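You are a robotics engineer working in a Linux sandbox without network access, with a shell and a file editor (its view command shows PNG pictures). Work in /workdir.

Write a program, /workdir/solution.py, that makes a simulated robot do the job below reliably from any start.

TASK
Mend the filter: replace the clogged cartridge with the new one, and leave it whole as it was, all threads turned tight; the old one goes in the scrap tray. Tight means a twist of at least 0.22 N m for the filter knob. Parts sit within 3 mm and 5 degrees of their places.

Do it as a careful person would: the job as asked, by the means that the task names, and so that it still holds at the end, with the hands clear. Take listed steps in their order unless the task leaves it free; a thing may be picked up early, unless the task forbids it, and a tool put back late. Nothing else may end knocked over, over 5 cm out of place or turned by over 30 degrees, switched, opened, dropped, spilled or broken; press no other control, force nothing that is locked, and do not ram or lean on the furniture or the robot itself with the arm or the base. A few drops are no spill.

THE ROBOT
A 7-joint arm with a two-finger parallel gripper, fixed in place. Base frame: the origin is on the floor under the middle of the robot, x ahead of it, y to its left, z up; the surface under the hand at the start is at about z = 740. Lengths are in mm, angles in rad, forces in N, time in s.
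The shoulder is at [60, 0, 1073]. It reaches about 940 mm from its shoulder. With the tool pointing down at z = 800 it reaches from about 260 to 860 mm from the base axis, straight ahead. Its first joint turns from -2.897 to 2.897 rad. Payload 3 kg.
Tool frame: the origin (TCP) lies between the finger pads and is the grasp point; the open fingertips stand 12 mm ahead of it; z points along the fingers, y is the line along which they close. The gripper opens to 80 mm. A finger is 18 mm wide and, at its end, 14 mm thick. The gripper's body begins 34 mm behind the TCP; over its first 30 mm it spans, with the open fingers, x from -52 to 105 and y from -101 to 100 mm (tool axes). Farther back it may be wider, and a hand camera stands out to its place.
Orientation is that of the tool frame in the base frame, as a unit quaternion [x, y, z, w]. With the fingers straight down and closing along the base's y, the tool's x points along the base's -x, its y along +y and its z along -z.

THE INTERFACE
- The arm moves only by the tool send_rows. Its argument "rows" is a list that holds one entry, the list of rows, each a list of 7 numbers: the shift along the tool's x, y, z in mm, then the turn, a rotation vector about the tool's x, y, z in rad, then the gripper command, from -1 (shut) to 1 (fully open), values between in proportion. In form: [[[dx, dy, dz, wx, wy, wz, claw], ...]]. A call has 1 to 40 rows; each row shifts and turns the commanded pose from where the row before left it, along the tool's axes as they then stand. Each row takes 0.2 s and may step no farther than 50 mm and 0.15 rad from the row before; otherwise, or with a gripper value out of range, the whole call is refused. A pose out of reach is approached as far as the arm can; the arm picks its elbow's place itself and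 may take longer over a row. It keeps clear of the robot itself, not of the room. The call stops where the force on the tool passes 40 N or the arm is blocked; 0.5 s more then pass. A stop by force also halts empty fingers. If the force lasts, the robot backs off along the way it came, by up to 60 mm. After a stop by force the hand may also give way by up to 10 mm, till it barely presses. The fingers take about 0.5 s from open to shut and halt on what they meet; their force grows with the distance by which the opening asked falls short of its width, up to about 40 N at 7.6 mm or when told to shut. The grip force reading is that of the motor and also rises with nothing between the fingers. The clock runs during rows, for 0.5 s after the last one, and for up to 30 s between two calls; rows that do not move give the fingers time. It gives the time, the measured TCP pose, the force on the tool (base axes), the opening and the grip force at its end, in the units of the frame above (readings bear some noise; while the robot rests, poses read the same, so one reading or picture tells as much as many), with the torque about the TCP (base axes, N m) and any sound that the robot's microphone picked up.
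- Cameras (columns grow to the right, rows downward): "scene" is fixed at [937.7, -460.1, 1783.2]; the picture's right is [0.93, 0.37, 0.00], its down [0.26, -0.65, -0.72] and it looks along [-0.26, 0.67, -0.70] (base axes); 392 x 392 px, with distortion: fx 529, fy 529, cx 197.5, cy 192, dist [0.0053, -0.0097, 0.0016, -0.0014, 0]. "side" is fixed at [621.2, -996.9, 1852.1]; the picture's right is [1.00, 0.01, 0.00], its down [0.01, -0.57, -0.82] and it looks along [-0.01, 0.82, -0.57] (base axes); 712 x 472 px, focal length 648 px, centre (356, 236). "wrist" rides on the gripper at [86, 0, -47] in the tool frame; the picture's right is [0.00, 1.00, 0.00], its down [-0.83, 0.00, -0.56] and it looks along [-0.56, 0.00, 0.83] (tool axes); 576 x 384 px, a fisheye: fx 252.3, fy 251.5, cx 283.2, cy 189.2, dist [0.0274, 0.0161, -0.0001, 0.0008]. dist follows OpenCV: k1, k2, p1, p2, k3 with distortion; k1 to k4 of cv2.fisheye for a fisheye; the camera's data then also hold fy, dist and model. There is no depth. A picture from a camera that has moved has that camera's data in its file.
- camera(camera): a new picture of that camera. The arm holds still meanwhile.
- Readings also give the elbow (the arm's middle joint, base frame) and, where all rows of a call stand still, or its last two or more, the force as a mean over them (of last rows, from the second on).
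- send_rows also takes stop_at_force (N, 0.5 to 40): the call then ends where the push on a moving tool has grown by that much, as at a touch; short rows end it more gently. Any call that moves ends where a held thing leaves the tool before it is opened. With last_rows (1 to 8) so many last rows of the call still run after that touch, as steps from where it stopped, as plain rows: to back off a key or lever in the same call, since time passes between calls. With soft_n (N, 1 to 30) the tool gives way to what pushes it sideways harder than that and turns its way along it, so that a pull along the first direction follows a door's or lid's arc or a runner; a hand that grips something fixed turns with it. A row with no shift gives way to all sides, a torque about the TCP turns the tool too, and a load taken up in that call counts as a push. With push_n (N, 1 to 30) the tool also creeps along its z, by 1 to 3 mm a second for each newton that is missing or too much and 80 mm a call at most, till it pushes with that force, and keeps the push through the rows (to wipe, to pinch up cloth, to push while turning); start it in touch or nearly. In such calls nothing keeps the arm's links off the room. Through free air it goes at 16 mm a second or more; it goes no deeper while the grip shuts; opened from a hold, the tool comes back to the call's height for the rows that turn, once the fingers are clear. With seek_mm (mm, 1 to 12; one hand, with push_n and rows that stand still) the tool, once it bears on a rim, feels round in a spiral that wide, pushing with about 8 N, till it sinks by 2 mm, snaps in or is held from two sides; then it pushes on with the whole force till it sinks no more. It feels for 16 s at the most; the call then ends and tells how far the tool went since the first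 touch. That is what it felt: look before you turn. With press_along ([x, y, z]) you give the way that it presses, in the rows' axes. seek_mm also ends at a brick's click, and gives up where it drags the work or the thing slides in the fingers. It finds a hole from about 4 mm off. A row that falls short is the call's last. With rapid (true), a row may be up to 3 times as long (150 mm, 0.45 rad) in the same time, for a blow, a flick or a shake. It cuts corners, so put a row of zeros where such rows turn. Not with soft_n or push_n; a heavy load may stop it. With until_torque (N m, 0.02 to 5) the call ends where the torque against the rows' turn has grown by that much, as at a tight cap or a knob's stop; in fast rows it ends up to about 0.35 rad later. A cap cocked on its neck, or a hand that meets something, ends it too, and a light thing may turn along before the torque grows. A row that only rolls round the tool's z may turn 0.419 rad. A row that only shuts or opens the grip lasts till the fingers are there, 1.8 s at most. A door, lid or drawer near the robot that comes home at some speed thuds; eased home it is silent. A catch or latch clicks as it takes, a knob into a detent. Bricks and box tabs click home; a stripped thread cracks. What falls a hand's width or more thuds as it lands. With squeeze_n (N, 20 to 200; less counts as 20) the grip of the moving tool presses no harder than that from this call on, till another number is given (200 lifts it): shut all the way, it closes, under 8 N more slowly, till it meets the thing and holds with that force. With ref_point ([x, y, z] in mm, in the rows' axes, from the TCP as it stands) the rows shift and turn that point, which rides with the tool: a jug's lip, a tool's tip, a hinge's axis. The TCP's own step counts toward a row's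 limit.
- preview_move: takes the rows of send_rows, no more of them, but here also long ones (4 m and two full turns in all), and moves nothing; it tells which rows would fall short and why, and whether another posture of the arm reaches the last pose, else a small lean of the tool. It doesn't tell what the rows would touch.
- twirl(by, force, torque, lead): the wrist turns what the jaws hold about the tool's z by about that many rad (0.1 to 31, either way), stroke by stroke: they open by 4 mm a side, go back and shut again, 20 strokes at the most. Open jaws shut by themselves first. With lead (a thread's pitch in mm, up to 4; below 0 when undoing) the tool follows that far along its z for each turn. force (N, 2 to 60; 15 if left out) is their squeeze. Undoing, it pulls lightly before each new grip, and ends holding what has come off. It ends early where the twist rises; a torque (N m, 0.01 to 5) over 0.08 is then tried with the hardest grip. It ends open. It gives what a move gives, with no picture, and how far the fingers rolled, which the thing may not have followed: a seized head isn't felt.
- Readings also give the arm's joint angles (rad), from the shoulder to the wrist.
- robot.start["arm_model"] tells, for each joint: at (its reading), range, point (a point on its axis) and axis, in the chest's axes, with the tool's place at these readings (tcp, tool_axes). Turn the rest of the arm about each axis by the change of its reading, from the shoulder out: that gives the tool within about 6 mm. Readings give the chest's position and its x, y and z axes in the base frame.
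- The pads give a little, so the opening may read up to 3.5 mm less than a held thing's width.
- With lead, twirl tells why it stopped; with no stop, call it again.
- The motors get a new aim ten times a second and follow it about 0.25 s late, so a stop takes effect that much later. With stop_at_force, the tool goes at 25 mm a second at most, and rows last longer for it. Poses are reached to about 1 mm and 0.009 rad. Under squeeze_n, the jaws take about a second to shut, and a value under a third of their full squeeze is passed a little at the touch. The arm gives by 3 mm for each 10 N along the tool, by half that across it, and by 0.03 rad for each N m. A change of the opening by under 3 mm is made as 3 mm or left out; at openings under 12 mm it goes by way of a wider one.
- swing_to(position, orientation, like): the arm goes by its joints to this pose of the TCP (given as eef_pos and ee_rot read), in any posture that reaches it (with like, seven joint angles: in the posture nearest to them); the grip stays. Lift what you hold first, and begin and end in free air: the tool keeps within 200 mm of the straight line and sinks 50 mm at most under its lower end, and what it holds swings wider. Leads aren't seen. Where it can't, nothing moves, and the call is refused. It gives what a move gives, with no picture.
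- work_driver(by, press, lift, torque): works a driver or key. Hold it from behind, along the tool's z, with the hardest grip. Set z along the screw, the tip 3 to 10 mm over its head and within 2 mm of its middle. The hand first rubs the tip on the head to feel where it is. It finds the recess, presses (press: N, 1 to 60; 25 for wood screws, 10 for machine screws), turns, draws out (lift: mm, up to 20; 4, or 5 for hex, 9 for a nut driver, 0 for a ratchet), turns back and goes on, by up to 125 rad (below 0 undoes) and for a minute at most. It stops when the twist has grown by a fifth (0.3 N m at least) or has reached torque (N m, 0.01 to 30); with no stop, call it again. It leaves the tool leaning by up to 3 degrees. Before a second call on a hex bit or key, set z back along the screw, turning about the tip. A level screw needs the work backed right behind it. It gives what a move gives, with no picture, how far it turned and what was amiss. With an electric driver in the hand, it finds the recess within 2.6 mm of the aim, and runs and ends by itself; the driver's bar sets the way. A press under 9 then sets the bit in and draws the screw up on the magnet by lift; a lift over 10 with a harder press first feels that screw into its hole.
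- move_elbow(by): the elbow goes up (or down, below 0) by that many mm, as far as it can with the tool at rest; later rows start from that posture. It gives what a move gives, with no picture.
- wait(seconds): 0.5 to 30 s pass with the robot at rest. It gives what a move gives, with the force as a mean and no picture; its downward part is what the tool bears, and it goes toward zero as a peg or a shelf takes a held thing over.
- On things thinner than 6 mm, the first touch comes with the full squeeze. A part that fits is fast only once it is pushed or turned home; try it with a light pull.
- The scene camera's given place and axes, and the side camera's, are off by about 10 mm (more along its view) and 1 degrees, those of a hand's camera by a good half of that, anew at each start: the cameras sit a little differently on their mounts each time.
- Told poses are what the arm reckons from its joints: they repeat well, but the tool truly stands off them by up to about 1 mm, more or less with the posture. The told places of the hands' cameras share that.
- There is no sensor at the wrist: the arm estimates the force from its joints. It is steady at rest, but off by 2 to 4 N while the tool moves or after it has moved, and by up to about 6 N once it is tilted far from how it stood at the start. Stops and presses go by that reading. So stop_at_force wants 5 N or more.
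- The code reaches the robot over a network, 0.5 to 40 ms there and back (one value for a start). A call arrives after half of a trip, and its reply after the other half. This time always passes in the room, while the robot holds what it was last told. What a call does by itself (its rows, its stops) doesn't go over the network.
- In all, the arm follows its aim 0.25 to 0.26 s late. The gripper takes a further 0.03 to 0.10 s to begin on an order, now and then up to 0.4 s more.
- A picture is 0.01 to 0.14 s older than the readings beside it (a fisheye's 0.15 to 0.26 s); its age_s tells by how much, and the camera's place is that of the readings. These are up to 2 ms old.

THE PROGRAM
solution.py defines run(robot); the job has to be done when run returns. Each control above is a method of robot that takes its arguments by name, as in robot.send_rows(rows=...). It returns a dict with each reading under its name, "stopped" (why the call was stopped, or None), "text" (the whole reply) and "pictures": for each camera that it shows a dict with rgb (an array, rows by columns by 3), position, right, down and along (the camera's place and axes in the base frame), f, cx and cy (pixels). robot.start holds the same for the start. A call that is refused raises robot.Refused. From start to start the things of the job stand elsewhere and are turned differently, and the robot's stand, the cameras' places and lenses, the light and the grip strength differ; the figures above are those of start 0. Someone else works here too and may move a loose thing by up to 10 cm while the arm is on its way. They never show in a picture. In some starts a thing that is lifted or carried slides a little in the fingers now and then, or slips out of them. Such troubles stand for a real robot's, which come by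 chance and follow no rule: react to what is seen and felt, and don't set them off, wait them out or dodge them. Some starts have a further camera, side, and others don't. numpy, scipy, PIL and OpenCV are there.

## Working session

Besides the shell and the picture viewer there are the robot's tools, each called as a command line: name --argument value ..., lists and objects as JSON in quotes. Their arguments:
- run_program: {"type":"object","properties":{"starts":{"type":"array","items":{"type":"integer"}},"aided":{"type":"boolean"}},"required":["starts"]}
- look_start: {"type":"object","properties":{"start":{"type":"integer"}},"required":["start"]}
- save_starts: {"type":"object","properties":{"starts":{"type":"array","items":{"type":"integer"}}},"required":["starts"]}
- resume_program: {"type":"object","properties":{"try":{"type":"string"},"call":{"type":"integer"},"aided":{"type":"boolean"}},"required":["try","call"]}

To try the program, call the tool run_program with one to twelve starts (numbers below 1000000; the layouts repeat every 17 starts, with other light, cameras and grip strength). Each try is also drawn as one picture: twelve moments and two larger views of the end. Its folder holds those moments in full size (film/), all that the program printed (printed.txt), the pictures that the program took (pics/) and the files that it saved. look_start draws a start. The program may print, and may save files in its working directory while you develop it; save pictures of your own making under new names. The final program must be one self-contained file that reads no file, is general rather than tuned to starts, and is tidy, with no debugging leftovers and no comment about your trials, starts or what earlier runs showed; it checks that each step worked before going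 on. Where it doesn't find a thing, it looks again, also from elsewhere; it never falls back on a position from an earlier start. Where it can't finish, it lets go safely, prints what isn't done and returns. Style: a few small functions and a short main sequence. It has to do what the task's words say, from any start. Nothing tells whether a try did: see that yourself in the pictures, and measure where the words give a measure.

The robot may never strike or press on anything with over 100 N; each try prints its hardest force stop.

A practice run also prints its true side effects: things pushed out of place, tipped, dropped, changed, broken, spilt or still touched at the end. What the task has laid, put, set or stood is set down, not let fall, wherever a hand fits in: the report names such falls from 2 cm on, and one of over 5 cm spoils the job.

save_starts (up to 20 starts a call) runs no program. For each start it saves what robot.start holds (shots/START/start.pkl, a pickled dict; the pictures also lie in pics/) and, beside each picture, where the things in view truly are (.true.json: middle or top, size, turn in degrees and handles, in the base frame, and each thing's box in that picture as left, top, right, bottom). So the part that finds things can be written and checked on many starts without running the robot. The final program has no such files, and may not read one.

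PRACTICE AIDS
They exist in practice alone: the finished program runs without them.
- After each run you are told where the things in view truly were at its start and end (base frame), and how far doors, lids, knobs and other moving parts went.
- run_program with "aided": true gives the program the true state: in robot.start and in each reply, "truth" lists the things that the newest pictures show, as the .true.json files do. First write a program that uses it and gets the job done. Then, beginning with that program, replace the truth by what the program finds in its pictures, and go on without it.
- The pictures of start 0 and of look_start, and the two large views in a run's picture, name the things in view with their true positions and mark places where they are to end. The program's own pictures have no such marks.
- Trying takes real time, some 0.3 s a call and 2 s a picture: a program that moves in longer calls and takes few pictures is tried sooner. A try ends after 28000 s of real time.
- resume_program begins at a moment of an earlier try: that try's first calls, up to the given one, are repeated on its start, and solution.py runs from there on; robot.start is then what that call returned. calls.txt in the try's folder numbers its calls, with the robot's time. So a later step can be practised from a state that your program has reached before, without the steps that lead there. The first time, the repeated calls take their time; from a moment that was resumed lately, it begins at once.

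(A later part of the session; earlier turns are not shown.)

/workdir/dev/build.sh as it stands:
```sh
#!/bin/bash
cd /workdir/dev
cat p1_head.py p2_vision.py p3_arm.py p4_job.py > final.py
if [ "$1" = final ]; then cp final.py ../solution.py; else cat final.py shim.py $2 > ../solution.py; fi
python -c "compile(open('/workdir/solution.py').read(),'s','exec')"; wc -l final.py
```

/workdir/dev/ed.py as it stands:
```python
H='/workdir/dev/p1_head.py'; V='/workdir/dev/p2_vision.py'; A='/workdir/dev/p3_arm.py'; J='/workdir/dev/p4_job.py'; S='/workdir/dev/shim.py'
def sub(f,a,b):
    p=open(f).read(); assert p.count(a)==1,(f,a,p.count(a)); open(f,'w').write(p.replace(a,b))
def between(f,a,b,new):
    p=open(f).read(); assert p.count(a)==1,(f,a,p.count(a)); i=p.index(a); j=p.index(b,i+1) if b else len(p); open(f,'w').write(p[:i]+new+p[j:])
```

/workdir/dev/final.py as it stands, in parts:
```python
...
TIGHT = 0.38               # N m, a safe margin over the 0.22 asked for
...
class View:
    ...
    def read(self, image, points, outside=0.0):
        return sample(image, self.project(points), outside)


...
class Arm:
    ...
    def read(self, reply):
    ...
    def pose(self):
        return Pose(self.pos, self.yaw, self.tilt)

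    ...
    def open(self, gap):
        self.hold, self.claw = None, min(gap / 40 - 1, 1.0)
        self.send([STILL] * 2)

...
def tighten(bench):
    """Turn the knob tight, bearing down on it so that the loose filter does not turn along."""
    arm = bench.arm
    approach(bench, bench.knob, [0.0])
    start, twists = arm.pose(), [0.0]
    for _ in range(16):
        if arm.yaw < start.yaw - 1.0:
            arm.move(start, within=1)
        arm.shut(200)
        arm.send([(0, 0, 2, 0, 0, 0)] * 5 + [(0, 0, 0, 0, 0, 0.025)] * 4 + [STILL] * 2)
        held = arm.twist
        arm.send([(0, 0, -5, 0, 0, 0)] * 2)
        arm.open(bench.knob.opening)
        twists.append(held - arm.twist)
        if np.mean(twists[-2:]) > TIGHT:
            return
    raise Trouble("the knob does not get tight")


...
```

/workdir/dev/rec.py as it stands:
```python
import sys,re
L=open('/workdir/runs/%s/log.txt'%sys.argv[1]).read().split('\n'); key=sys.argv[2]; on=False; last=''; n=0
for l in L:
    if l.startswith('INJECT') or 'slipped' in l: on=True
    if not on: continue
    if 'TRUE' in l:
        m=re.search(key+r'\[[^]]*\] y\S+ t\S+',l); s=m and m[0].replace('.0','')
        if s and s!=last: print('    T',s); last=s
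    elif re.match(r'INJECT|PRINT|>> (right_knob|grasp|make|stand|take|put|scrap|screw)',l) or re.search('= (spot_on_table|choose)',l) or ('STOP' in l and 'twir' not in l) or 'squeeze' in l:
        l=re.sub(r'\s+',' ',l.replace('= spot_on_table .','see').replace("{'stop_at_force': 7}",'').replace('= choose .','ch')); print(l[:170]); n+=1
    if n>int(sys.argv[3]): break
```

resume_program --try "047_start70020" --call 195 --aided true

```text
start 70020: the program ran to its end; ended at 875 s after 135 calls; force stops 0; side effects: none; picture: runs/048_start70020/film.png
truly, at the start (base frame, mm): cartridge middle [550.0, 683.0, 789.0], turned -31.0 degrees; clear filter housing middle [385.0, 610.0, 818.0], turned 0.0 degrees; filter knob middle [385.0, 610.0, 883.0], turned 0.0 degrees; clogged cartridge middle [385.0, 610.0, 813.0], turned 0.0 degrees; scrap tray top [99.0, 563.0, 744.0], turned -23.0 degrees
truly, at the end (base frame, mm): cartridge middle [384.0, 612.0, 813.0], turned -23.0 degrees; clear filter housing middle [385.0, 613.0, 818.0], turned -4.0 degrees; filter knob middle [385.0, 612.0, 883.0], turned -44.0 degrees; clogged cartridge middle [96.0, 568.0, 793.0], turned 4.0 degrees; scrap tray top [99.0, 563.0, 744.0], turned -23.0 degrees; filter base middle [394.0, 613.0, 813.0], turned -3.0 degrees; filter leaflet middle [465.0, 894.0, 873.0], turned 0.0 degrees; torch canister middle [680.0, 600.0, 775.0], turned 0.0 degrees; scrap tray middle [99.0, 563.0, 752.0], turned -23.0 degrees; syrup caddy leaflet middle [125.0, 896.0, 873.0], turned -180.0 degrees; torch basket middle [770.0, 595.0, 775.0], turned 0.0 degrees
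t: 761.8
eef_pos: [384.6, 610.8, 886.9]
ee_rot: [-0.515, 0.857, 0.0, -0.001]
wrist_force: [-1.2, -0.6, -0.1]
mean force: [-1.14, -0.63, -0.12]
wrist_torque: [0.09, -0.17, -0.22]
finger_gap: 59.0
finger_force: 0.0
joint angles: [0.874, 0.661, 0.248, 1.616, -0.195, 0.89, 0.113]
elbow: [209.2, 209.9, 1273.1]
chest position: [-0.1, -0.1, 1073.1]
chest axes: [[1.0, 0.0, 0.0], [0.0, 1.0, 0.0], [0.0, 0.0, 1.0]]
open [-0.21 -0.22 -0.2  -0.21 -0.21 -0.21 -0.22 -0.21]
held [ 0.12  0.1   0.07  0.12  0.08  0.03 -0.01 -0.01] 0.06 open [-0.05 -0.04 -0.04 -0.04 -0.04 -0.05 -0.04 -0.04] -0.04 [-2.0, -23.0, -1.0] 56.2
held [0.19 0.16 0.17 0.17 0.12 0.1  0.1  0.05] 0.13 open [0.08 0.09 0.1  0.1  0.09 0.1  0.1  0.1 ] 0.10 [-2.0, -23.0, -1.0] 50.6
held [0.39 0.25 0.17 0.13 0.15 0.21 0.15 0.16] 0.20 open [-0.01  0.    0.    0.01  0.    0.    0.01  0.  ] 0.00 [-2.0, -28.0, -1.0] 44.5
held [0.42 0.27 0.23 0.17 0.19 0.13 0.1  0.09] 0.20 open [0.03 0.03 0.03 0.01 0.02 0.03 0.02 0.02] 0.02 [-2.0, -33.0, -1.0] 39.3
held [0.44 0.36 0.38 0.36 0.27 0.32 0.29 0.33] 0.34 open [0.04 0.05 0.05 0.04 0.03 0.04 0.04 0.04] 0.04 [-2.0, -39.0, -2.0] 33.2
held [0.13 0.22 0.14 0.22 0.36 0.19 0.4  0.08] 0.22 open [-0.04 -0.04 -0.05 -0.05 -0.04 -0.04 -0.04 -0.04] -0.04 [-4.0, -44.0, -3.0] 27.9
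```

```bash
cd /workdir/dev && python - <<'E'
exec(open('ed.py').read())
sub(J,'start, twists = arm.pose(), [0.0]','start, twists = arm.pose(), []')
sub(J,'        if np.mean(twists[-2:]) > TIGHT:','        if len(twists) > 2 and np.mean(twists[-2:]) > TIGHT:')
E
./build.sh dev
```

```text
1383 final.py
```

run_program --starts '[81001,81002,81003,81004,81005,81006,81007,81008,81009,81010,81011,81012]' --aided true

```text
start 81001: the program ran to its end; ended at 724 s after 189 calls; force stops 0; side effects: none; picture: runs/049_start81001/film.png
truly, at the start (base frame, mm): cartridge middle [745.0, 26.0, 789.0], turned 167.0 degrees; clear filter housing middle [739.0, 265.0, 818.0], turned -45.0 degrees; filter knob middle [739.0, 265.0, 883.0], turned -45.0 degrees; clogged cartridge middle [739.0, 265.0, 813.0], turned -45.0 degrees; scrap tray top [500.0, 340.0, 744.0], turned -38.0 degrees
truly, at the end (base frame, mm): cartridge middle [739.0, 265.0, 813.0], turned 164.0 degrees; clear filter housing middle [739.0, 265.0, 818.0], turned -55.0 degrees; filter knob middle [738.0, 265.0, 883.0], turned -38.0 degrees; clogged cartridge middle [500.0, 348.0, 793.0], turned -45.0 degrees; scrap tray top [500.0, 340.0, 744.0], turned -38.0 degrees; scrap tray middle [500.0, 340.0, 752.0], turned -38.0 degrees; filter base middle [746.0, 260.0, 813.0], turned -46.0 degrees; syrup caddy leaflet middle [758.0, 651.0, 873.0], turned 135.0 degrees
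The filter has its new cartridge and is closed tight; the old one is in the tray.

start 81002: the program ran to its end; ended at 708 s after 193 calls; force stops 0; side effects: none; picture: runs/049_start81002/film.png
truly, at the start (base frame, mm): cartridge middle [550.0, 683.0, 789.0], turned -31.0 degrees; clear filter housing middle [385.0, 610.0, 818.0], turned 0.0 degrees; filter knob middle [385.0, 610.0, 883.0], turned 0.0 degrees; clogged cartridge middle [385.0, 610.0, 813.0], turned 0.0 degrees; scrap tray top [99.0, 563.0, 744.0], turned -23.0 degrees; filter base middle [394.0, 612.0, 813.0], turned 0.0 degrees
truly, at the end (base frame, mm): cartridge middle [384.0, 609.0, 813.0], turned -32.0 degrees; clear filter housing middle [385.0, 610.0, 818.0], turned 0.0 degrees; filter knob middle [385.0, 609.0, 883.0], turned 7.0 degrees; clogged cartridge middle [102.0, 566.0, 793.0], turned 1.0 degrees; scrap tray top [99.0, 563.0, 744.0], turned -23.0 degrees; scrap tray middle [99.0, 563.0, 752.0], turned -23.0 degrees; filter base middle [394.0, 611.0, 813.0], turned 0.0 degrees; syrup caddy leaflet middle [125.0, 896.0, 873.0], turned -180.0 degrees
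The filter has its new cartridge and is closed tight; the old one is in the tray.

start 81003: the program ran to its end; ended at 739 s after 200 calls; force stops 0; side effects: none; picture: runs/049_start81003/film.png
truly, at the start (base frame, mm): cartridge middle [870.0, 131.0, 789.0], turned 92.0 degrees; clear filter housing middle [774.0, 230.0, 818.0], turned -45.0 degrees; filter knob middle [774.0, 230.0, 883.0], turned -45.0 degrees; clogged cartridge middle [774.0, 230.0, 813.0], turned -45.0 degrees; scrap tray top [556.0, 360.0, 744.0], turned -51.0 degrees; scrap tray middle [556.0, 360.0, 752.0], turned -51.0 degrees
truly, at the end (base frame, mm): cartridge middle [773.0, 229.0, 813.0], turned 90.0 degrees; clear filter housing middle [773.0, 229.0, 818.0], turned -60.0 degrees; filter knob middle [774.0, 229.0, 883.0], turned -52.0 degrees; clogged cartridge middle [560.0, 364.0, 793.0], turned -45.0 degrees; scrap tray top [556.0, 360.0, 744.0], turned -51.0 degrees; scrap tray middle [556.0, 360.0, 752.0], turned -51.0 degrees; filter base middle [781.0, 223.0, 813.0], turned -48.0 degrees; syrup caddy leaflet middle [793.0, 616.0, 873.0], turned 135.0 degrees
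The filter has its new cartridge and is closed tight; the old one is in the tray.

start 81004: the program ran to its end; ended at 728 s after 192 calls; force stops 1, the hardest at 40 N; side effects: none; picture: runs/049_start81004/film.png
truly, at the start (base frame, mm): cartridge middle [807.0, 124.0, 789.0], turned 21.0 degrees; clear filter housing middle [739.0, 265.0, 818.0], turned -45.0 degrees; filter knob middle [739.0, 265.0, 883.0], turned -45.0 degrees; clogged cartridge middle [739.0, 265.0, 813.0], turned -45.0 degrees; scrap tray top [496.0, 425.0, 744.0], turned -19.0 degrees; scrap tray middle [496.0, 425.0, 752.0], turned -19.0 degrees
truly, at the end (base frame, mm): cartridge middle [740.0, 265.0, 813.0], turned 21.0 degrees; clear filter housing middle [739.0, 264.0, 818.0], turned -46.0 degrees; filter knob middle [739.0, 264.0, 883.0], turned -43.0 degrees; clogged cartridge middle [498.0, 421.0, 793.0], turned -45.0 degrees; scrap tray top [496.0, 425.0, 744.0], turned -19.0 degrees; scrap tray middle [496.0, 425.0, 752.0], turned -19.0 degrees; filter base middle [747.0, 259.0, 813.0], turned -46.0 degrees; syrup caddy leaflet middle [758.0, 651.0, 873.0], turned 135.0 degrees
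The filter has its new cartridge and is closed tight; the old one is in the tray.

start 81005: the program ran to its end; ended at 755 s after 207 calls; force stops 0; side effects: none; picture: runs/049_start81005/film.png
truly, at the start (base frame, mm): cartridge middle [816.0, 221.0, 789.0], turned -83.0 degrees; clear filter housing middle [704.0, 300.0, 818.0], turned -45.0 degrees; filter knob middle [704.0, 300.0, 883.0], turned -45.0 degrees; clogged cartridge middle [704.0, 300.0, 813.0], turned -45.0 degrees; scrap tray top [509.0, 391.0, 744.0], turned -55.0 degrees; scrap tray middle [509.0, 391.0, 752.0], turned -55.0 degrees
truly, at the end (base frame, mm): cartridge middle [703.0, 301.0, 813.0], turned -103.0 degrees; clear filter housing middle [704.0, 300.0, 818.0], turned -47.0 degrees; filter knob middle [703.0, 300.0, 883.0], turned -40.0 degrees; clogged cartridge middle [510.0, 399.0, 793.0], turned -46.0 degrees; scrap tray top [509.0, 391.0, 744.0], turned -55.0 degrees; scrap tray middle [509.0, 391.0, 752.0], turned -55.0 degrees; filter base middle [710.0, 295.0, 813.0], turned -47.0 degrees; syrup caddy leaflet middle [722.0, 687.0, 873.0], turned 135.0 degrees
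Trying to fit the new cartridge: the new cartridge slipped out of the fingers
The filter has its new cartridge and is closed tight; the old one is in the tray.

start 81006: the program ran to its end; ended at 739 s after 195 calls; force stops 0; side effects: none; picture: runs/049_start81006/film.png
truly, at the start (base frame, mm): cartridge middle [588.0, 543.0, 789.0], turned 37.0 degrees; clear filter housing middle [385.0, 548.0, 818.0], turned -45.0 degrees; filter knob middle [385.0, 548.0, 883.0], turned -45.0 degrees; clogged cartridge middle [385.0, 548.0, 813.0], turned -45.0 degrees; scrap tray top [144.0, 606.0, 744.0], turned -21.0 degrees; scrap tray middle [144.0, 606.0, 752.0], turned -21.0 degrees; filter base middle [393.0, 543.0, 813.0], turned -45.0 degrees
truly, at the end (base frame, mm): cartridge middle [384.0, 548.0, 813.0], turned 19.0 degrees; clear filter housing middle [384.0, 548.0, 818.0], turned -71.0 degrees; filter knob middle [385.0, 548.0, 883.0], turned -34.0 degrees; clogged cartridge middle [149.0, 610.0, 793.0], turned -45.0 degrees; scrap tray top [144.0, 606.0, 744.0], turned -21.0 degrees; scrap tray middle [144.0, 606.0, 752.0], turned -21.0 degrees; filter base middle [392.0, 542.0, 813.0], turned -46.0 degrees
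The filter has its new cartridge and is closed tight; the old one is in the tray.

start 81007: the program ran to its end; ended at 817 s after 244 calls; force stops 0; side effects: none; picture: runs/049_start81007/film.png
truly, at the start (base frame, mm): cartridge middle [648.0, -582.0, 789.0], turned 177.0 degrees; clear filter housing middle [610.0, -435.0, 818.0], turned -90.0 degrees; filter knob middle [610.0, -435.0, 883.0], turned -90.0 degrees; clogged cartridge middle [610.0, -435.0, 813.0], turned -90.0 degrees; scrap tray top [508.0, -151.0, 744.0], turned -74.0 degrees; scrap tray middle [508.0, -151.0, 752.0], turned -74.0 degrees
truly, at the end (base frame, mm): cartridge middle [610.0, -435.0, 813.0], turned 176.0 degrees; clear filter housing middle [610.0, -436.0, 818.0], turned -91.0 degrees; filter knob middle [610.0, -435.0, 883.0], turned -77.0 degrees; clogged cartridge middle [504.0, -138.0, 793.0], turned -120.0 degrees; scrap tray top [506.0, -139.0, 744.0], turned -69.0 degrees; scrap tray middle [506.0, -139.0, 752.0], turned -69.0 degrees; filter base middle [612.0, -444.0, 813.0], turned -90.0 degrees; syrup caddy leaflet middle [896.0, -175.0, 873.0], turned 90.0 degrees
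Trying to scrap the clogged cartridge: the clogged cartridge slipped out of the fingers
The filter has its new cartridge and is closed tight; the old one is in the tray.

start 81008: the program ran to its end; ended at 724 s after 193 calls; force stops 0; side effects: none; picture: runs/049_start81008/film.png
truly, at the start (base frame, mm): cartridge middle [902.0, 17.0, 789.0], turned -39.0 degrees; clear filter housing middle [774.0, 159.0, 818.0], turned -45.0 degrees; filter knob middle [774.0, 159.0, 883.0], turned -45.0 degrees; clogged cartridge middle [774.0, 159.0, 813.0], turned -45.0 degrees; scrap tray top [586.0, 429.0, 744.0], turned -77.0 degrees
truly, at the end (base frame, mm): cartridge middle [775.0, 161.0, 813.0], turned -46.0 degrees; clear filter housing middle [774.0, 161.0, 818.0], turned -52.0 degrees; filter knob middle [774.0, 161.0, 883.0], turned -50.0 degrees; clogged cartridge middle [589.0, 433.0, 793.0], turned -45.0 degrees; scrap tray top [586.0, 429.0, 744.0], turned -77.0 degrees; scrap tray middle [586.0, 429.0, 752.0], turned -77.0 degrees; syrup caddy leaflet middle [793.0, 545.0, 873.0], turned 135.0 degrees; filter base middle [781.0, 155.0, 813.0], turned -51.0 degrees; syrup pump middle [820.0, 749.0, 819.0], turned 135.0 degrees
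The filter has its new cartridge and is closed tight; the old one is in the tray.

start 81009: the program ran to its end; ended at 510 s after 176 calls; force stops 0; side effects: none; picture: runs/049_start81009/film.png
truly, at the start (base frame, mm): cartridge middle [861.0, 263.0, 789.0], turned -105.0 degrees; clear filter housing middle [704.0, 301.0, 818.0], turned -45.0 degrees; filter knob middle [704.0, 301.0, 883.0], turned -45.0 degrees; clogged cartridge middle [704.0, 301.0, 813.0], turned -45.0 degrees; scrap tray top [478.0, 460.0, 744.0], turned -65.0 degrees
truly, at the end (base frame, mm): cartridge middle [829.0, 342.0, 761.0], turned 164.0 degrees; clear filter housing middle [555.0, 212.0, 794.0], turned -45.0 degrees; filter knob middle [700.0, 129.0, 751.0], turned -111.0 degrees; clogged cartridge middle [478.0, 468.0, 793.0], turned -47.0 degrees; scrap tray top [478.0, 460.0, 744.0], turned -65.0 degrees; filter base middle [711.0, 295.0, 813.0], turned -45.0 degrees; filter leaflet middle [961.0, 445.0, 873.0], turned -45.0 degrees; torch canister middle [905.0, 85.0, 775.0], turned -45.0 degrees; scrap tray middle [478.0, 460.0, 752.0], turned -65.0 degrees; syrup caddy leaflet middle [722.0, 687.0, 873.0], turned 135.0 degrees; torch basket middle [965.0, 18.0, 775.0], turned -45.0 degrees
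Trying to scrap the clogged cartridge: the clogged cartridge slipped out of the fingers
Trying to fit the new cartridge: the new cartridge slipped out of the fingers
Trying to fit the new cartridge: there is no room for the hand with the new cartridge
Trying to fit the new cartridge: there is no room for the hand with the new cartridge
Trying to fit the new cartridge: there is no room for the hand with the new cartridge
Trying to fit the new cartridge: there is no room for the hand with the new cartridge
Trying to fit the new cartridge: there is no room for the hand with the new cartridge
Trying to fit the new cartridge: there is no room for the hand with the new cartridge
Trying to fit the new cartridge: there is no room for the hand with the new cartridge
Trying to fit the new cartridge: there is no room for the hand with the new cartridge
Trying to fit the new cartridge: there is no room for the hand with the new cartridge
Not done: fit the new cartridge, put the housing on, screw the knob on, see that the clogged cartridge is still in the tray

start 81010: the program ran to its end; ended at 733 s after 202 calls; force stops 0; side effects: none; picture: runs/049_start81010/film.png
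truly, at the start (base frame, mm): cartridge middle [817.0, 85.0, 789.0], turned -148.0 degrees; clear filter housing middle [739.0, 265.0, 818.0], turned -45.0 degrees; filter knob middle [739.0, 265.0, 883.0], turned -45.0 degrees; clogged cartridge middle [739.0, 265.0, 813.0], turned -45.0 degrees; scrap tray top [491.0, 385.0, 744.0], turned -29.0 degrees
truly, at the end (base frame, mm): cartridge middle [740.0, 264.0, 813.0], turned -149.0 degrees; clear filter housing middle [739.0, 264.0, 818.0], turned -46.0 degrees; filter knob middle [739.0, 265.0, 883.0], turned -48.0 degrees; clogged cartridge middle [490.0, 391.0, 793.0], turned -45.0 degrees; scrap tray top [491.0, 385.0, 744.0], turned -29.0 degrees; scrap tray middle [491.0, 385.0, 752.0], turned -29.0 degrees; filter base middle [747.0, 259.0, 813.0], turned -46.0 degrees; syrup caddy leaflet middle [758.0, 651.0, 873.0], turned 135.0 degrees
The filter has its new cartridge and is closed tight; the old one is in the tray.

start 81011: the program ran to its end; ended at 935 s after 280 calls; force stops 0; side effects: none; picture: runs/049_start81011/film.png
truly, at the start (base frame, mm): cartridge middle [741.0, 55.0, 789.0], turned 23.0 degrees; clear filter housing middle [774.0, 230.0, 818.0], turned -45.0 degrees; filter knob middle [774.0, 230.0, 883.0], turned -45.0 degrees; clogged cartridge middle [774.0, 230.0, 813.0], turned -45.0 degrees; scrap tray top [596.0, 343.0, 744.0], turned -16.0 degrees
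truly, at the end (base frame, mm): cartridge middle [772.0, 232.0, 813.0], turned 33.0 degrees; clear filter housing middle [772.0, 233.0, 818.0], turned -59.0 degrees; filter knob middle [772.0, 232.0, 883.0], turned -73.0 degrees; clogged cartridge middle [599.0, 347.0, 793.0], turned -45.0 degrees; scrap tray top [596.0, 343.0, 744.0], turned -16.0 degrees; scrap tray middle [596.0, 343.0, 752.0], turned -16.0 degrees; filter base middle [779.0, 226.0, 813.0], turned -54.0 degrees; syrup caddy leaflet middle [793.0, 616.0, 873.0], turned 135.0 degrees
Trying to fit the new cartridge: the new cartridge slipped out of the fingers
The filter has its new cartridge and is closed tight; the old one is in the tray.

start 81012: the program ran to its end; ended at 754 s after 200 calls; force stops 0; side effects: none; picture: runs/049_start81012/film.png
truly, at the start (base frame, mm): cartridge middle [782.0, 172.0, 789.0], turned -85.0 degrees; clear filter housing middle [704.0, 300.0, 818.0], turned -45.0 degrees; filter knob middle [704.0, 300.0, 883.0], turned -45.0 degrees; clogged cartridge middle [704.0, 300.0, 813.0], turned -45.0 degrees; scrap tray top [555.0, 544.0, 744.0], turned -35.0 degrees
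truly, at the end (base frame, mm): cartridge middle [704.0, 300.0, 813.0], turned -87.0 degrees; clear filter housing middle [705.0, 300.0, 818.0], turned -46.0 degrees; filter knob middle [704.0, 300.0, 883.0], turned -45.0 degrees; clogged cartridge middle [553.0, 550.0, 793.0], turned -46.0 degrees; scrap tray top [555.0, 544.0, 744.0], turned -35.0 degrees; scrap tray middle [555.0, 544.0, 752.0], turned -35.0 degrees; syrup caddy leaflet middle [722.0, 687.0, 873.0], turned 135.0 degrees; filter base middle [712.0, 294.0, 813.0], turned -46.0 degrees; syrup pump middle [750.0, 891.0, 819.0], turned 135.0 degrees
The filter has its new cartridge and is closed tight; the old one is in the tray.
```

```bash
cd /workdir/dev && python sum.py 049 | cut -c1-220 | grep -v -E '^   tak-|no room|make_room' ; python rec.py 049_start81009 N 40 | tail -32; for s in 81001 81003 81006 81011; do echo $s; grep -o -E 'H\[[^]]*\] y\S* t\S*|^>> (take_off|put_on|screw_down|tighten|unscrew).*' ../runs/049_start$s/log.txt | sed 's/H\[[^]]*\]//' | uniq | tr '\n' ';'; echo; grep 'choose . housing' ../runs/049_start$s/log.txt | cut -c1-120; done
```

```text
049_start81001 real 787 s, cpu 9 twists [-0.02, 0.11, 0.34, 0.54]
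049_start81002 real 775 s, cpu 10 twists [0.26, 0.43, 0.32, 0.4, 0.47]
049_start81003 real 810 s, cpu 10 twists [0.18, 0.34, 0.23, 0.38, 0.38, 0.46]
049_start81004 real 793 s, cpu 10 twists [0.16, 0.35, 0.35, 0.4, 0.54]
   #120 send 2r [0. 0. 0.] c-1.00 {'squeeze_n': 30} t417.0 [675.8, 71.2, 840.5] F [0.3, -1.6, 0.3] Tz -0.04 gap 57.6 STOP stopped in row 1: the force on the tool passed its limit at 40 N (the readings are from after the 
049_start81005 real 794 s, cpu 11 twists [0.3, 0.25, 0.03, 0.43, 0.43]
   #102 send 35r [  -7.3  135.8 -161. ] c-1.00  t381.0 [815.5, 222.0, 878.7] F [0.9, 0.2, 0.0] Tz -0.11 gap 17.0 STOP stopped in row 5: the held thing left the tool
  PRINT Trying to fit the new cartridge: the new cartridge slipped out of the fingers
049_start81006 real 818 s, cpu 10 twists [0.23, 0.56, 0.2, 0.68]
   seek put-knob   #152 send 4r [0. 0. 0.] c-1.00 {'push_n': 8, 'seek_mm': 5, 'press_along': [0.005657482260352212, 3.200838619718321e-05, 0.9999839958069012]} t505.4 [385.2, 546.0, 892.7] F [6.2, -6.3, 8.4] Tz -0.11 gap
049_start81007 real 797 s, cpu 15 twists [0.22, 0.06, 0.43, 0.24, 0.09, 0.46, 0.42]
   #80 send 40r [126.9  79.3  -3.5] c-1.00  t324.4 [561.4, -294.7, 870.8] F [0.4, -1.1, 1.2] Tz 0.27 gap 0.0 STOP stopped in row 40: the held thing left the tool
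  PRINT Trying to scrap the clogged cartridge: the clogged cartridge slipped out of the fingers
   >> grasp . clogged cartridge Hold(clogged cartridge [48.8 -0.  -4.3] tilt -85 turn 10)
049_start81008 real 767 s, cpu 10 twists [0.15, 0.31, 0.36, 0.35, 0.48]
   seek put-knob STOP stopped in row 4: it sank and bears again, or is held from two sides the tool went since the first touch: [-1.1, -0.5, -6.7]
049_start81009 real 519 s, cpu 21 twists []
   #84 send 40r [ 71.8 132.   -7. ] c-1.00  t337.6 [704.5, 300.3, 912.1] F [-0.6, -0.1, -3.4] Tz 0.08 gap 22.6 STOP stopped in row 5: the held thing left the tool
  PRINT Trying to scrap the clogged cartridge: the clogged cartridge slipped out of the fingers
   #119 send 37r [ -92.2  -32.6 -205.4] c-1.00  t414.1 [818.0, 273.8, 954.9] F [1.4, -0.3, -2.3] Tz 0.13 gap 9.6 STOP stopped in row 15: the held thing left the tool heard: thud
  PRINT Trying to fit the new cartridge: the new cartridge slipped out of the fingers
  PRINT Not done: fit the new cartridge, put the housing on, screw the knob on, see that the clogged cartridge is still in the tray
049_start81010 real 768 s, cpu 9 twists [0.15, 0.18, 0.29, 0.16, 0.47, 0.56]
049_start81011 real 930 s, cpu 16 twists [0.14, 0.22, 0.23, 0.4, 0.21, 0.41, 0.3, 0.0, 0.35, 0.43]
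   #102 send 40r [  36.9  139.6 -161. ] c-1.00  t381.9 [741.5, 54.2, 905.7] F [-1.0, 0.3, -2.3] Tz -0.02 gap 0.0 STOP stopped in row 7: the held thing left the tool
  PRINT Trying to fit the new cartridge: the new cartridge slipped out of the fingers
   >> grasp . new cartridge Hold(new cartridge [-49.  -0.   0.] tilt 90 turn -90)
   >> grasp . new cartridge Hold(new cartridge [48.8 -0.  -4.3] tilt -85 turn 10)
049_start81012 real 821 s, cpu 10 twists [0.24, 0.34, 0.17, 0.3, 0.34, 0.49]
 see new cartridge . -> ([862.17 263.44 838. ],[0. 0. 1.]) 
 ch new cartridge . -> (Pose([862.2 263.4 832. ] yaw-az 160 tilt -20),Hold(new cartridge [ 2.1 -0. -5.6] tilt -20 turn 0)) 
 see new cartridge . -> ([860.96 263.3 838. ],[0. 0. 1.]) 
>> grasp . new cartridge
 #118 send 2r [0. 0. 0.] c-1.00 {'squeeze_n': 30} t410.3 [860.8, 263.5, 832.5] F [-1.2, 2.1, -0.8] Tz -0.02 gap 42.6 
>> put_on_rod .
 ch new cartridge . -> (Pose([704.6 301.2 856.5] yaw-az 153 tilt -20)) 
 #119 send 37r [ -92.2 -32.6 -205.4] c-1.00 t414.1 [818.0, 273.8, 954.9] F [1.4, -0.3, -2.3] Tz 0.13 gap 9.6 STOP stopped in row 15: the held thing left the tool heard: t
PRINT Trying to fit the new cartridge: the new cartridge slipped out of the fingers
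>> put_on . new cartridge
    T N[829, 342, 761] y164 t90
 see new cartridge . -> ([836.63 387.79 762. ],[0.15 0.99 0. ]) 
 see new cartridge . -> ([847.59 390.2 762. ],[ 0.31 0.95 -0. ]) 
PRINT Trying to fit the new cartridge: there is no room for the hand with the new cartridge
>> make_room . new cartridge
>> put_on . new cartridge
 see new cartridge . -> ([844.1 389.39 762. ],[0.29 0.96 0. ]) 
 see new cartridge . -> ([845.93 390.45 762. ],[ 0.3 0.95 -0. ]) 
PRINT Trying to fit the new cartridge: there is no room for the hand with the new cartridge
>> make_room . new cartridge
>> put_on . new cartridge
 see new cartridge . -> ([843.24 389.49 762. ],[ 0.29 0.96 -0. ]) 
 see new cartridge . -> ([846.26 389.98 762. ],[ 0.3 0.95 -0. ]) 
PRINT Trying to fit the new cartridge: there is no room for the hand with the new cartridge
>> make_room . new cartridge
>> put_on . new cartridge
 see new cartridge . -> ([843.67 389.36 762. ],[0.28 0.96 0. ]) 
 see new cartridge . -> ([847.66 390.32 762. ],[0.31 0.95 0. ]) 
PRINT Trying to fit the new cartridge: there is no room for the hand with the new cartridge
>> make_room . new cartridge
>> put_on . new cartridge
 see new cartridge . -> ([844.39 389.32 762. ],[0.29 0.96 0. ]) 
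81001
 y-45.0 t0;>> take_off . knob; y-45.0 t0;>> unscrew .; y-45.0 t0;>> take_off . housing; y-45.0 t0;>> put_on . new cartridge; y-45.0 t0;>> put_on_rod .; y-45.0 t0;>> put_on . housing; y-45.0 t0;>> put_on_rod .; y-54.0 t1; y-54.0 t0;>> put_on . knob; y-54.0 t0;>> put_on_rod .; y-54.0 t0;>> screw_down .; y-54.0 t0;>> tighten .; y-54.0 t0; y-55.0 t0;
   = choose . housing . -> (Pose([738.7 264.5 864. ] yaw-az 0 tilt 0),Hold(housing [-0.  0. -8.] tilt 0 turn 0)) 
   = choose . housing . -> (Pose([511.1 532.7 839.5] yaw-az -29 tilt -0)) 
   = choose . housing . -> (Pose([510.9 532.9 840. ] yaw-az 0 tilt 0),Hold(housing [-0.  0. -8.] tilt 0 turn 0)) 
   = choose . housing . -> (Pose([740.1 265.3 864.3] yaw-az 20 tilt 0)) 
81003
 y-45.0 t0;>> take_off . knob; y-45.0 t0;>> unscrew .; y-45.0 t0;>> take_off . housing; y-45.0 t0; y-45.0 t1; y-45.0 t0;>> put_on . new cartridge; y-45.0 t0;>> put_on_rod .; y-45.0 t0;>> put_on . housing; y-45.0 t0;>> put_on_rod .; y-45.0 t0;>> put_on . knob; y-45.0 t0;>> put_on_rod .; y-45.0 t0;>> screw_down .; y-45.0 t0;>> tighten .; y-58.0 t0; y-60.0 t0;
   = choose . housing . -> (Pose([774.6 228.7 864. ] yaw-az 0 tilt 0),Hold(housing [-0.  0. -8.] tilt 0 turn 0)) 
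   = choose . housing . -> (Pose([622.6 148.8 840.4] yaw-az 3 tilt 0)) 
   = choose . housing . -> (Pose([622.7 148.4 840. ] yaw-az 0 tilt 0),Hold(housing [-0.  0. -8.] tilt 0 turn 0)) 
   = choose . housing . -> (Pose([775.  228.8 864.3] yaw-az -3 tilt -0)) 
81006
 y-45.0 t0;>> take_off . knob; y-45.0 t0;>> unscrew .; y-45.0 t0;>> take_off . housing; y-45.0 t0;>> put_on . new cartridge; y-45.0 t0;>> put_on_rod .; y-45.0 t0;>> put_on . housing; y-45.0 t0;>> put_on_rod .; y-70.0 t0;>> put_on . knob; y-70.0 t0;>> put_on_rod .; y-70.0 t0; y-69.0 t0;>> screw_down .; y-69.0 t0;>> tighten .; y-69.0 t0; y-71.0 t0;
   = choose . housing . -> (Pose([385.2 547.8 864. ] yaw-az -20 tilt 0),Hold(housing [-0. -0. -8.] tilt 0 turn 0)) 
   = choose . housing . -> (Pose([261.1 427.8 841. ] yaw-az -26 tilt 0)) 
   = choose . housing . -> (Pose([261.  426.3 840. ] yaw-az 0 tilt 0),Hold(housing [-0.  0. -8.] tilt 0 turn 0)) 
   = choose . housing . -> (Pose([385.1 547.5 863.6] yaw-az -20 tilt -0)) 
81011
 y-45.0 t0;>> take_off . knob; y-45.0 t0;>> unscrew .; y-45.0 t0;>> take_off . housing; y-45.0 t0; y-50.0 t0;>> put_on . new cartridge; y-50.0 t0;>> put_on_rod .;>> put_on . new cartridge; y-50.0 t0;>> put_on_rod .; y-50.0 t0;>> put_on . housing; y-50.0 t0;>> put_on_rod .; y-50.0 t0;>> put_on . knob; y-50.0 t0;>> put_on_rod .; y-50.0 t0;>> screw_down .; y-50.0 t0;>> tighten .; y-50.0 t0; y-59.0 t0;
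   = choose . housing . -> (Pose([774.5 228.6 864. ] yaw-az 0 tilt 0),Hold(housing [-0.  0. -8.] tilt 0 turn 0)) 
   = choose . housing . -> (Pose([790.6 -70.7 840.5] yaw-az 23 tilt 0)) 
   = choose . housing . -> (Pose([790.7 -71.5 840. ] yaw-az 0 tilt 0),Hold(housing [-0.  0. -8.] tilt 0 turn 0)) 
   = choose . housing . -> (Pose([774.  228.8 864.7] yaw-az -23 tilt -0)) 
```

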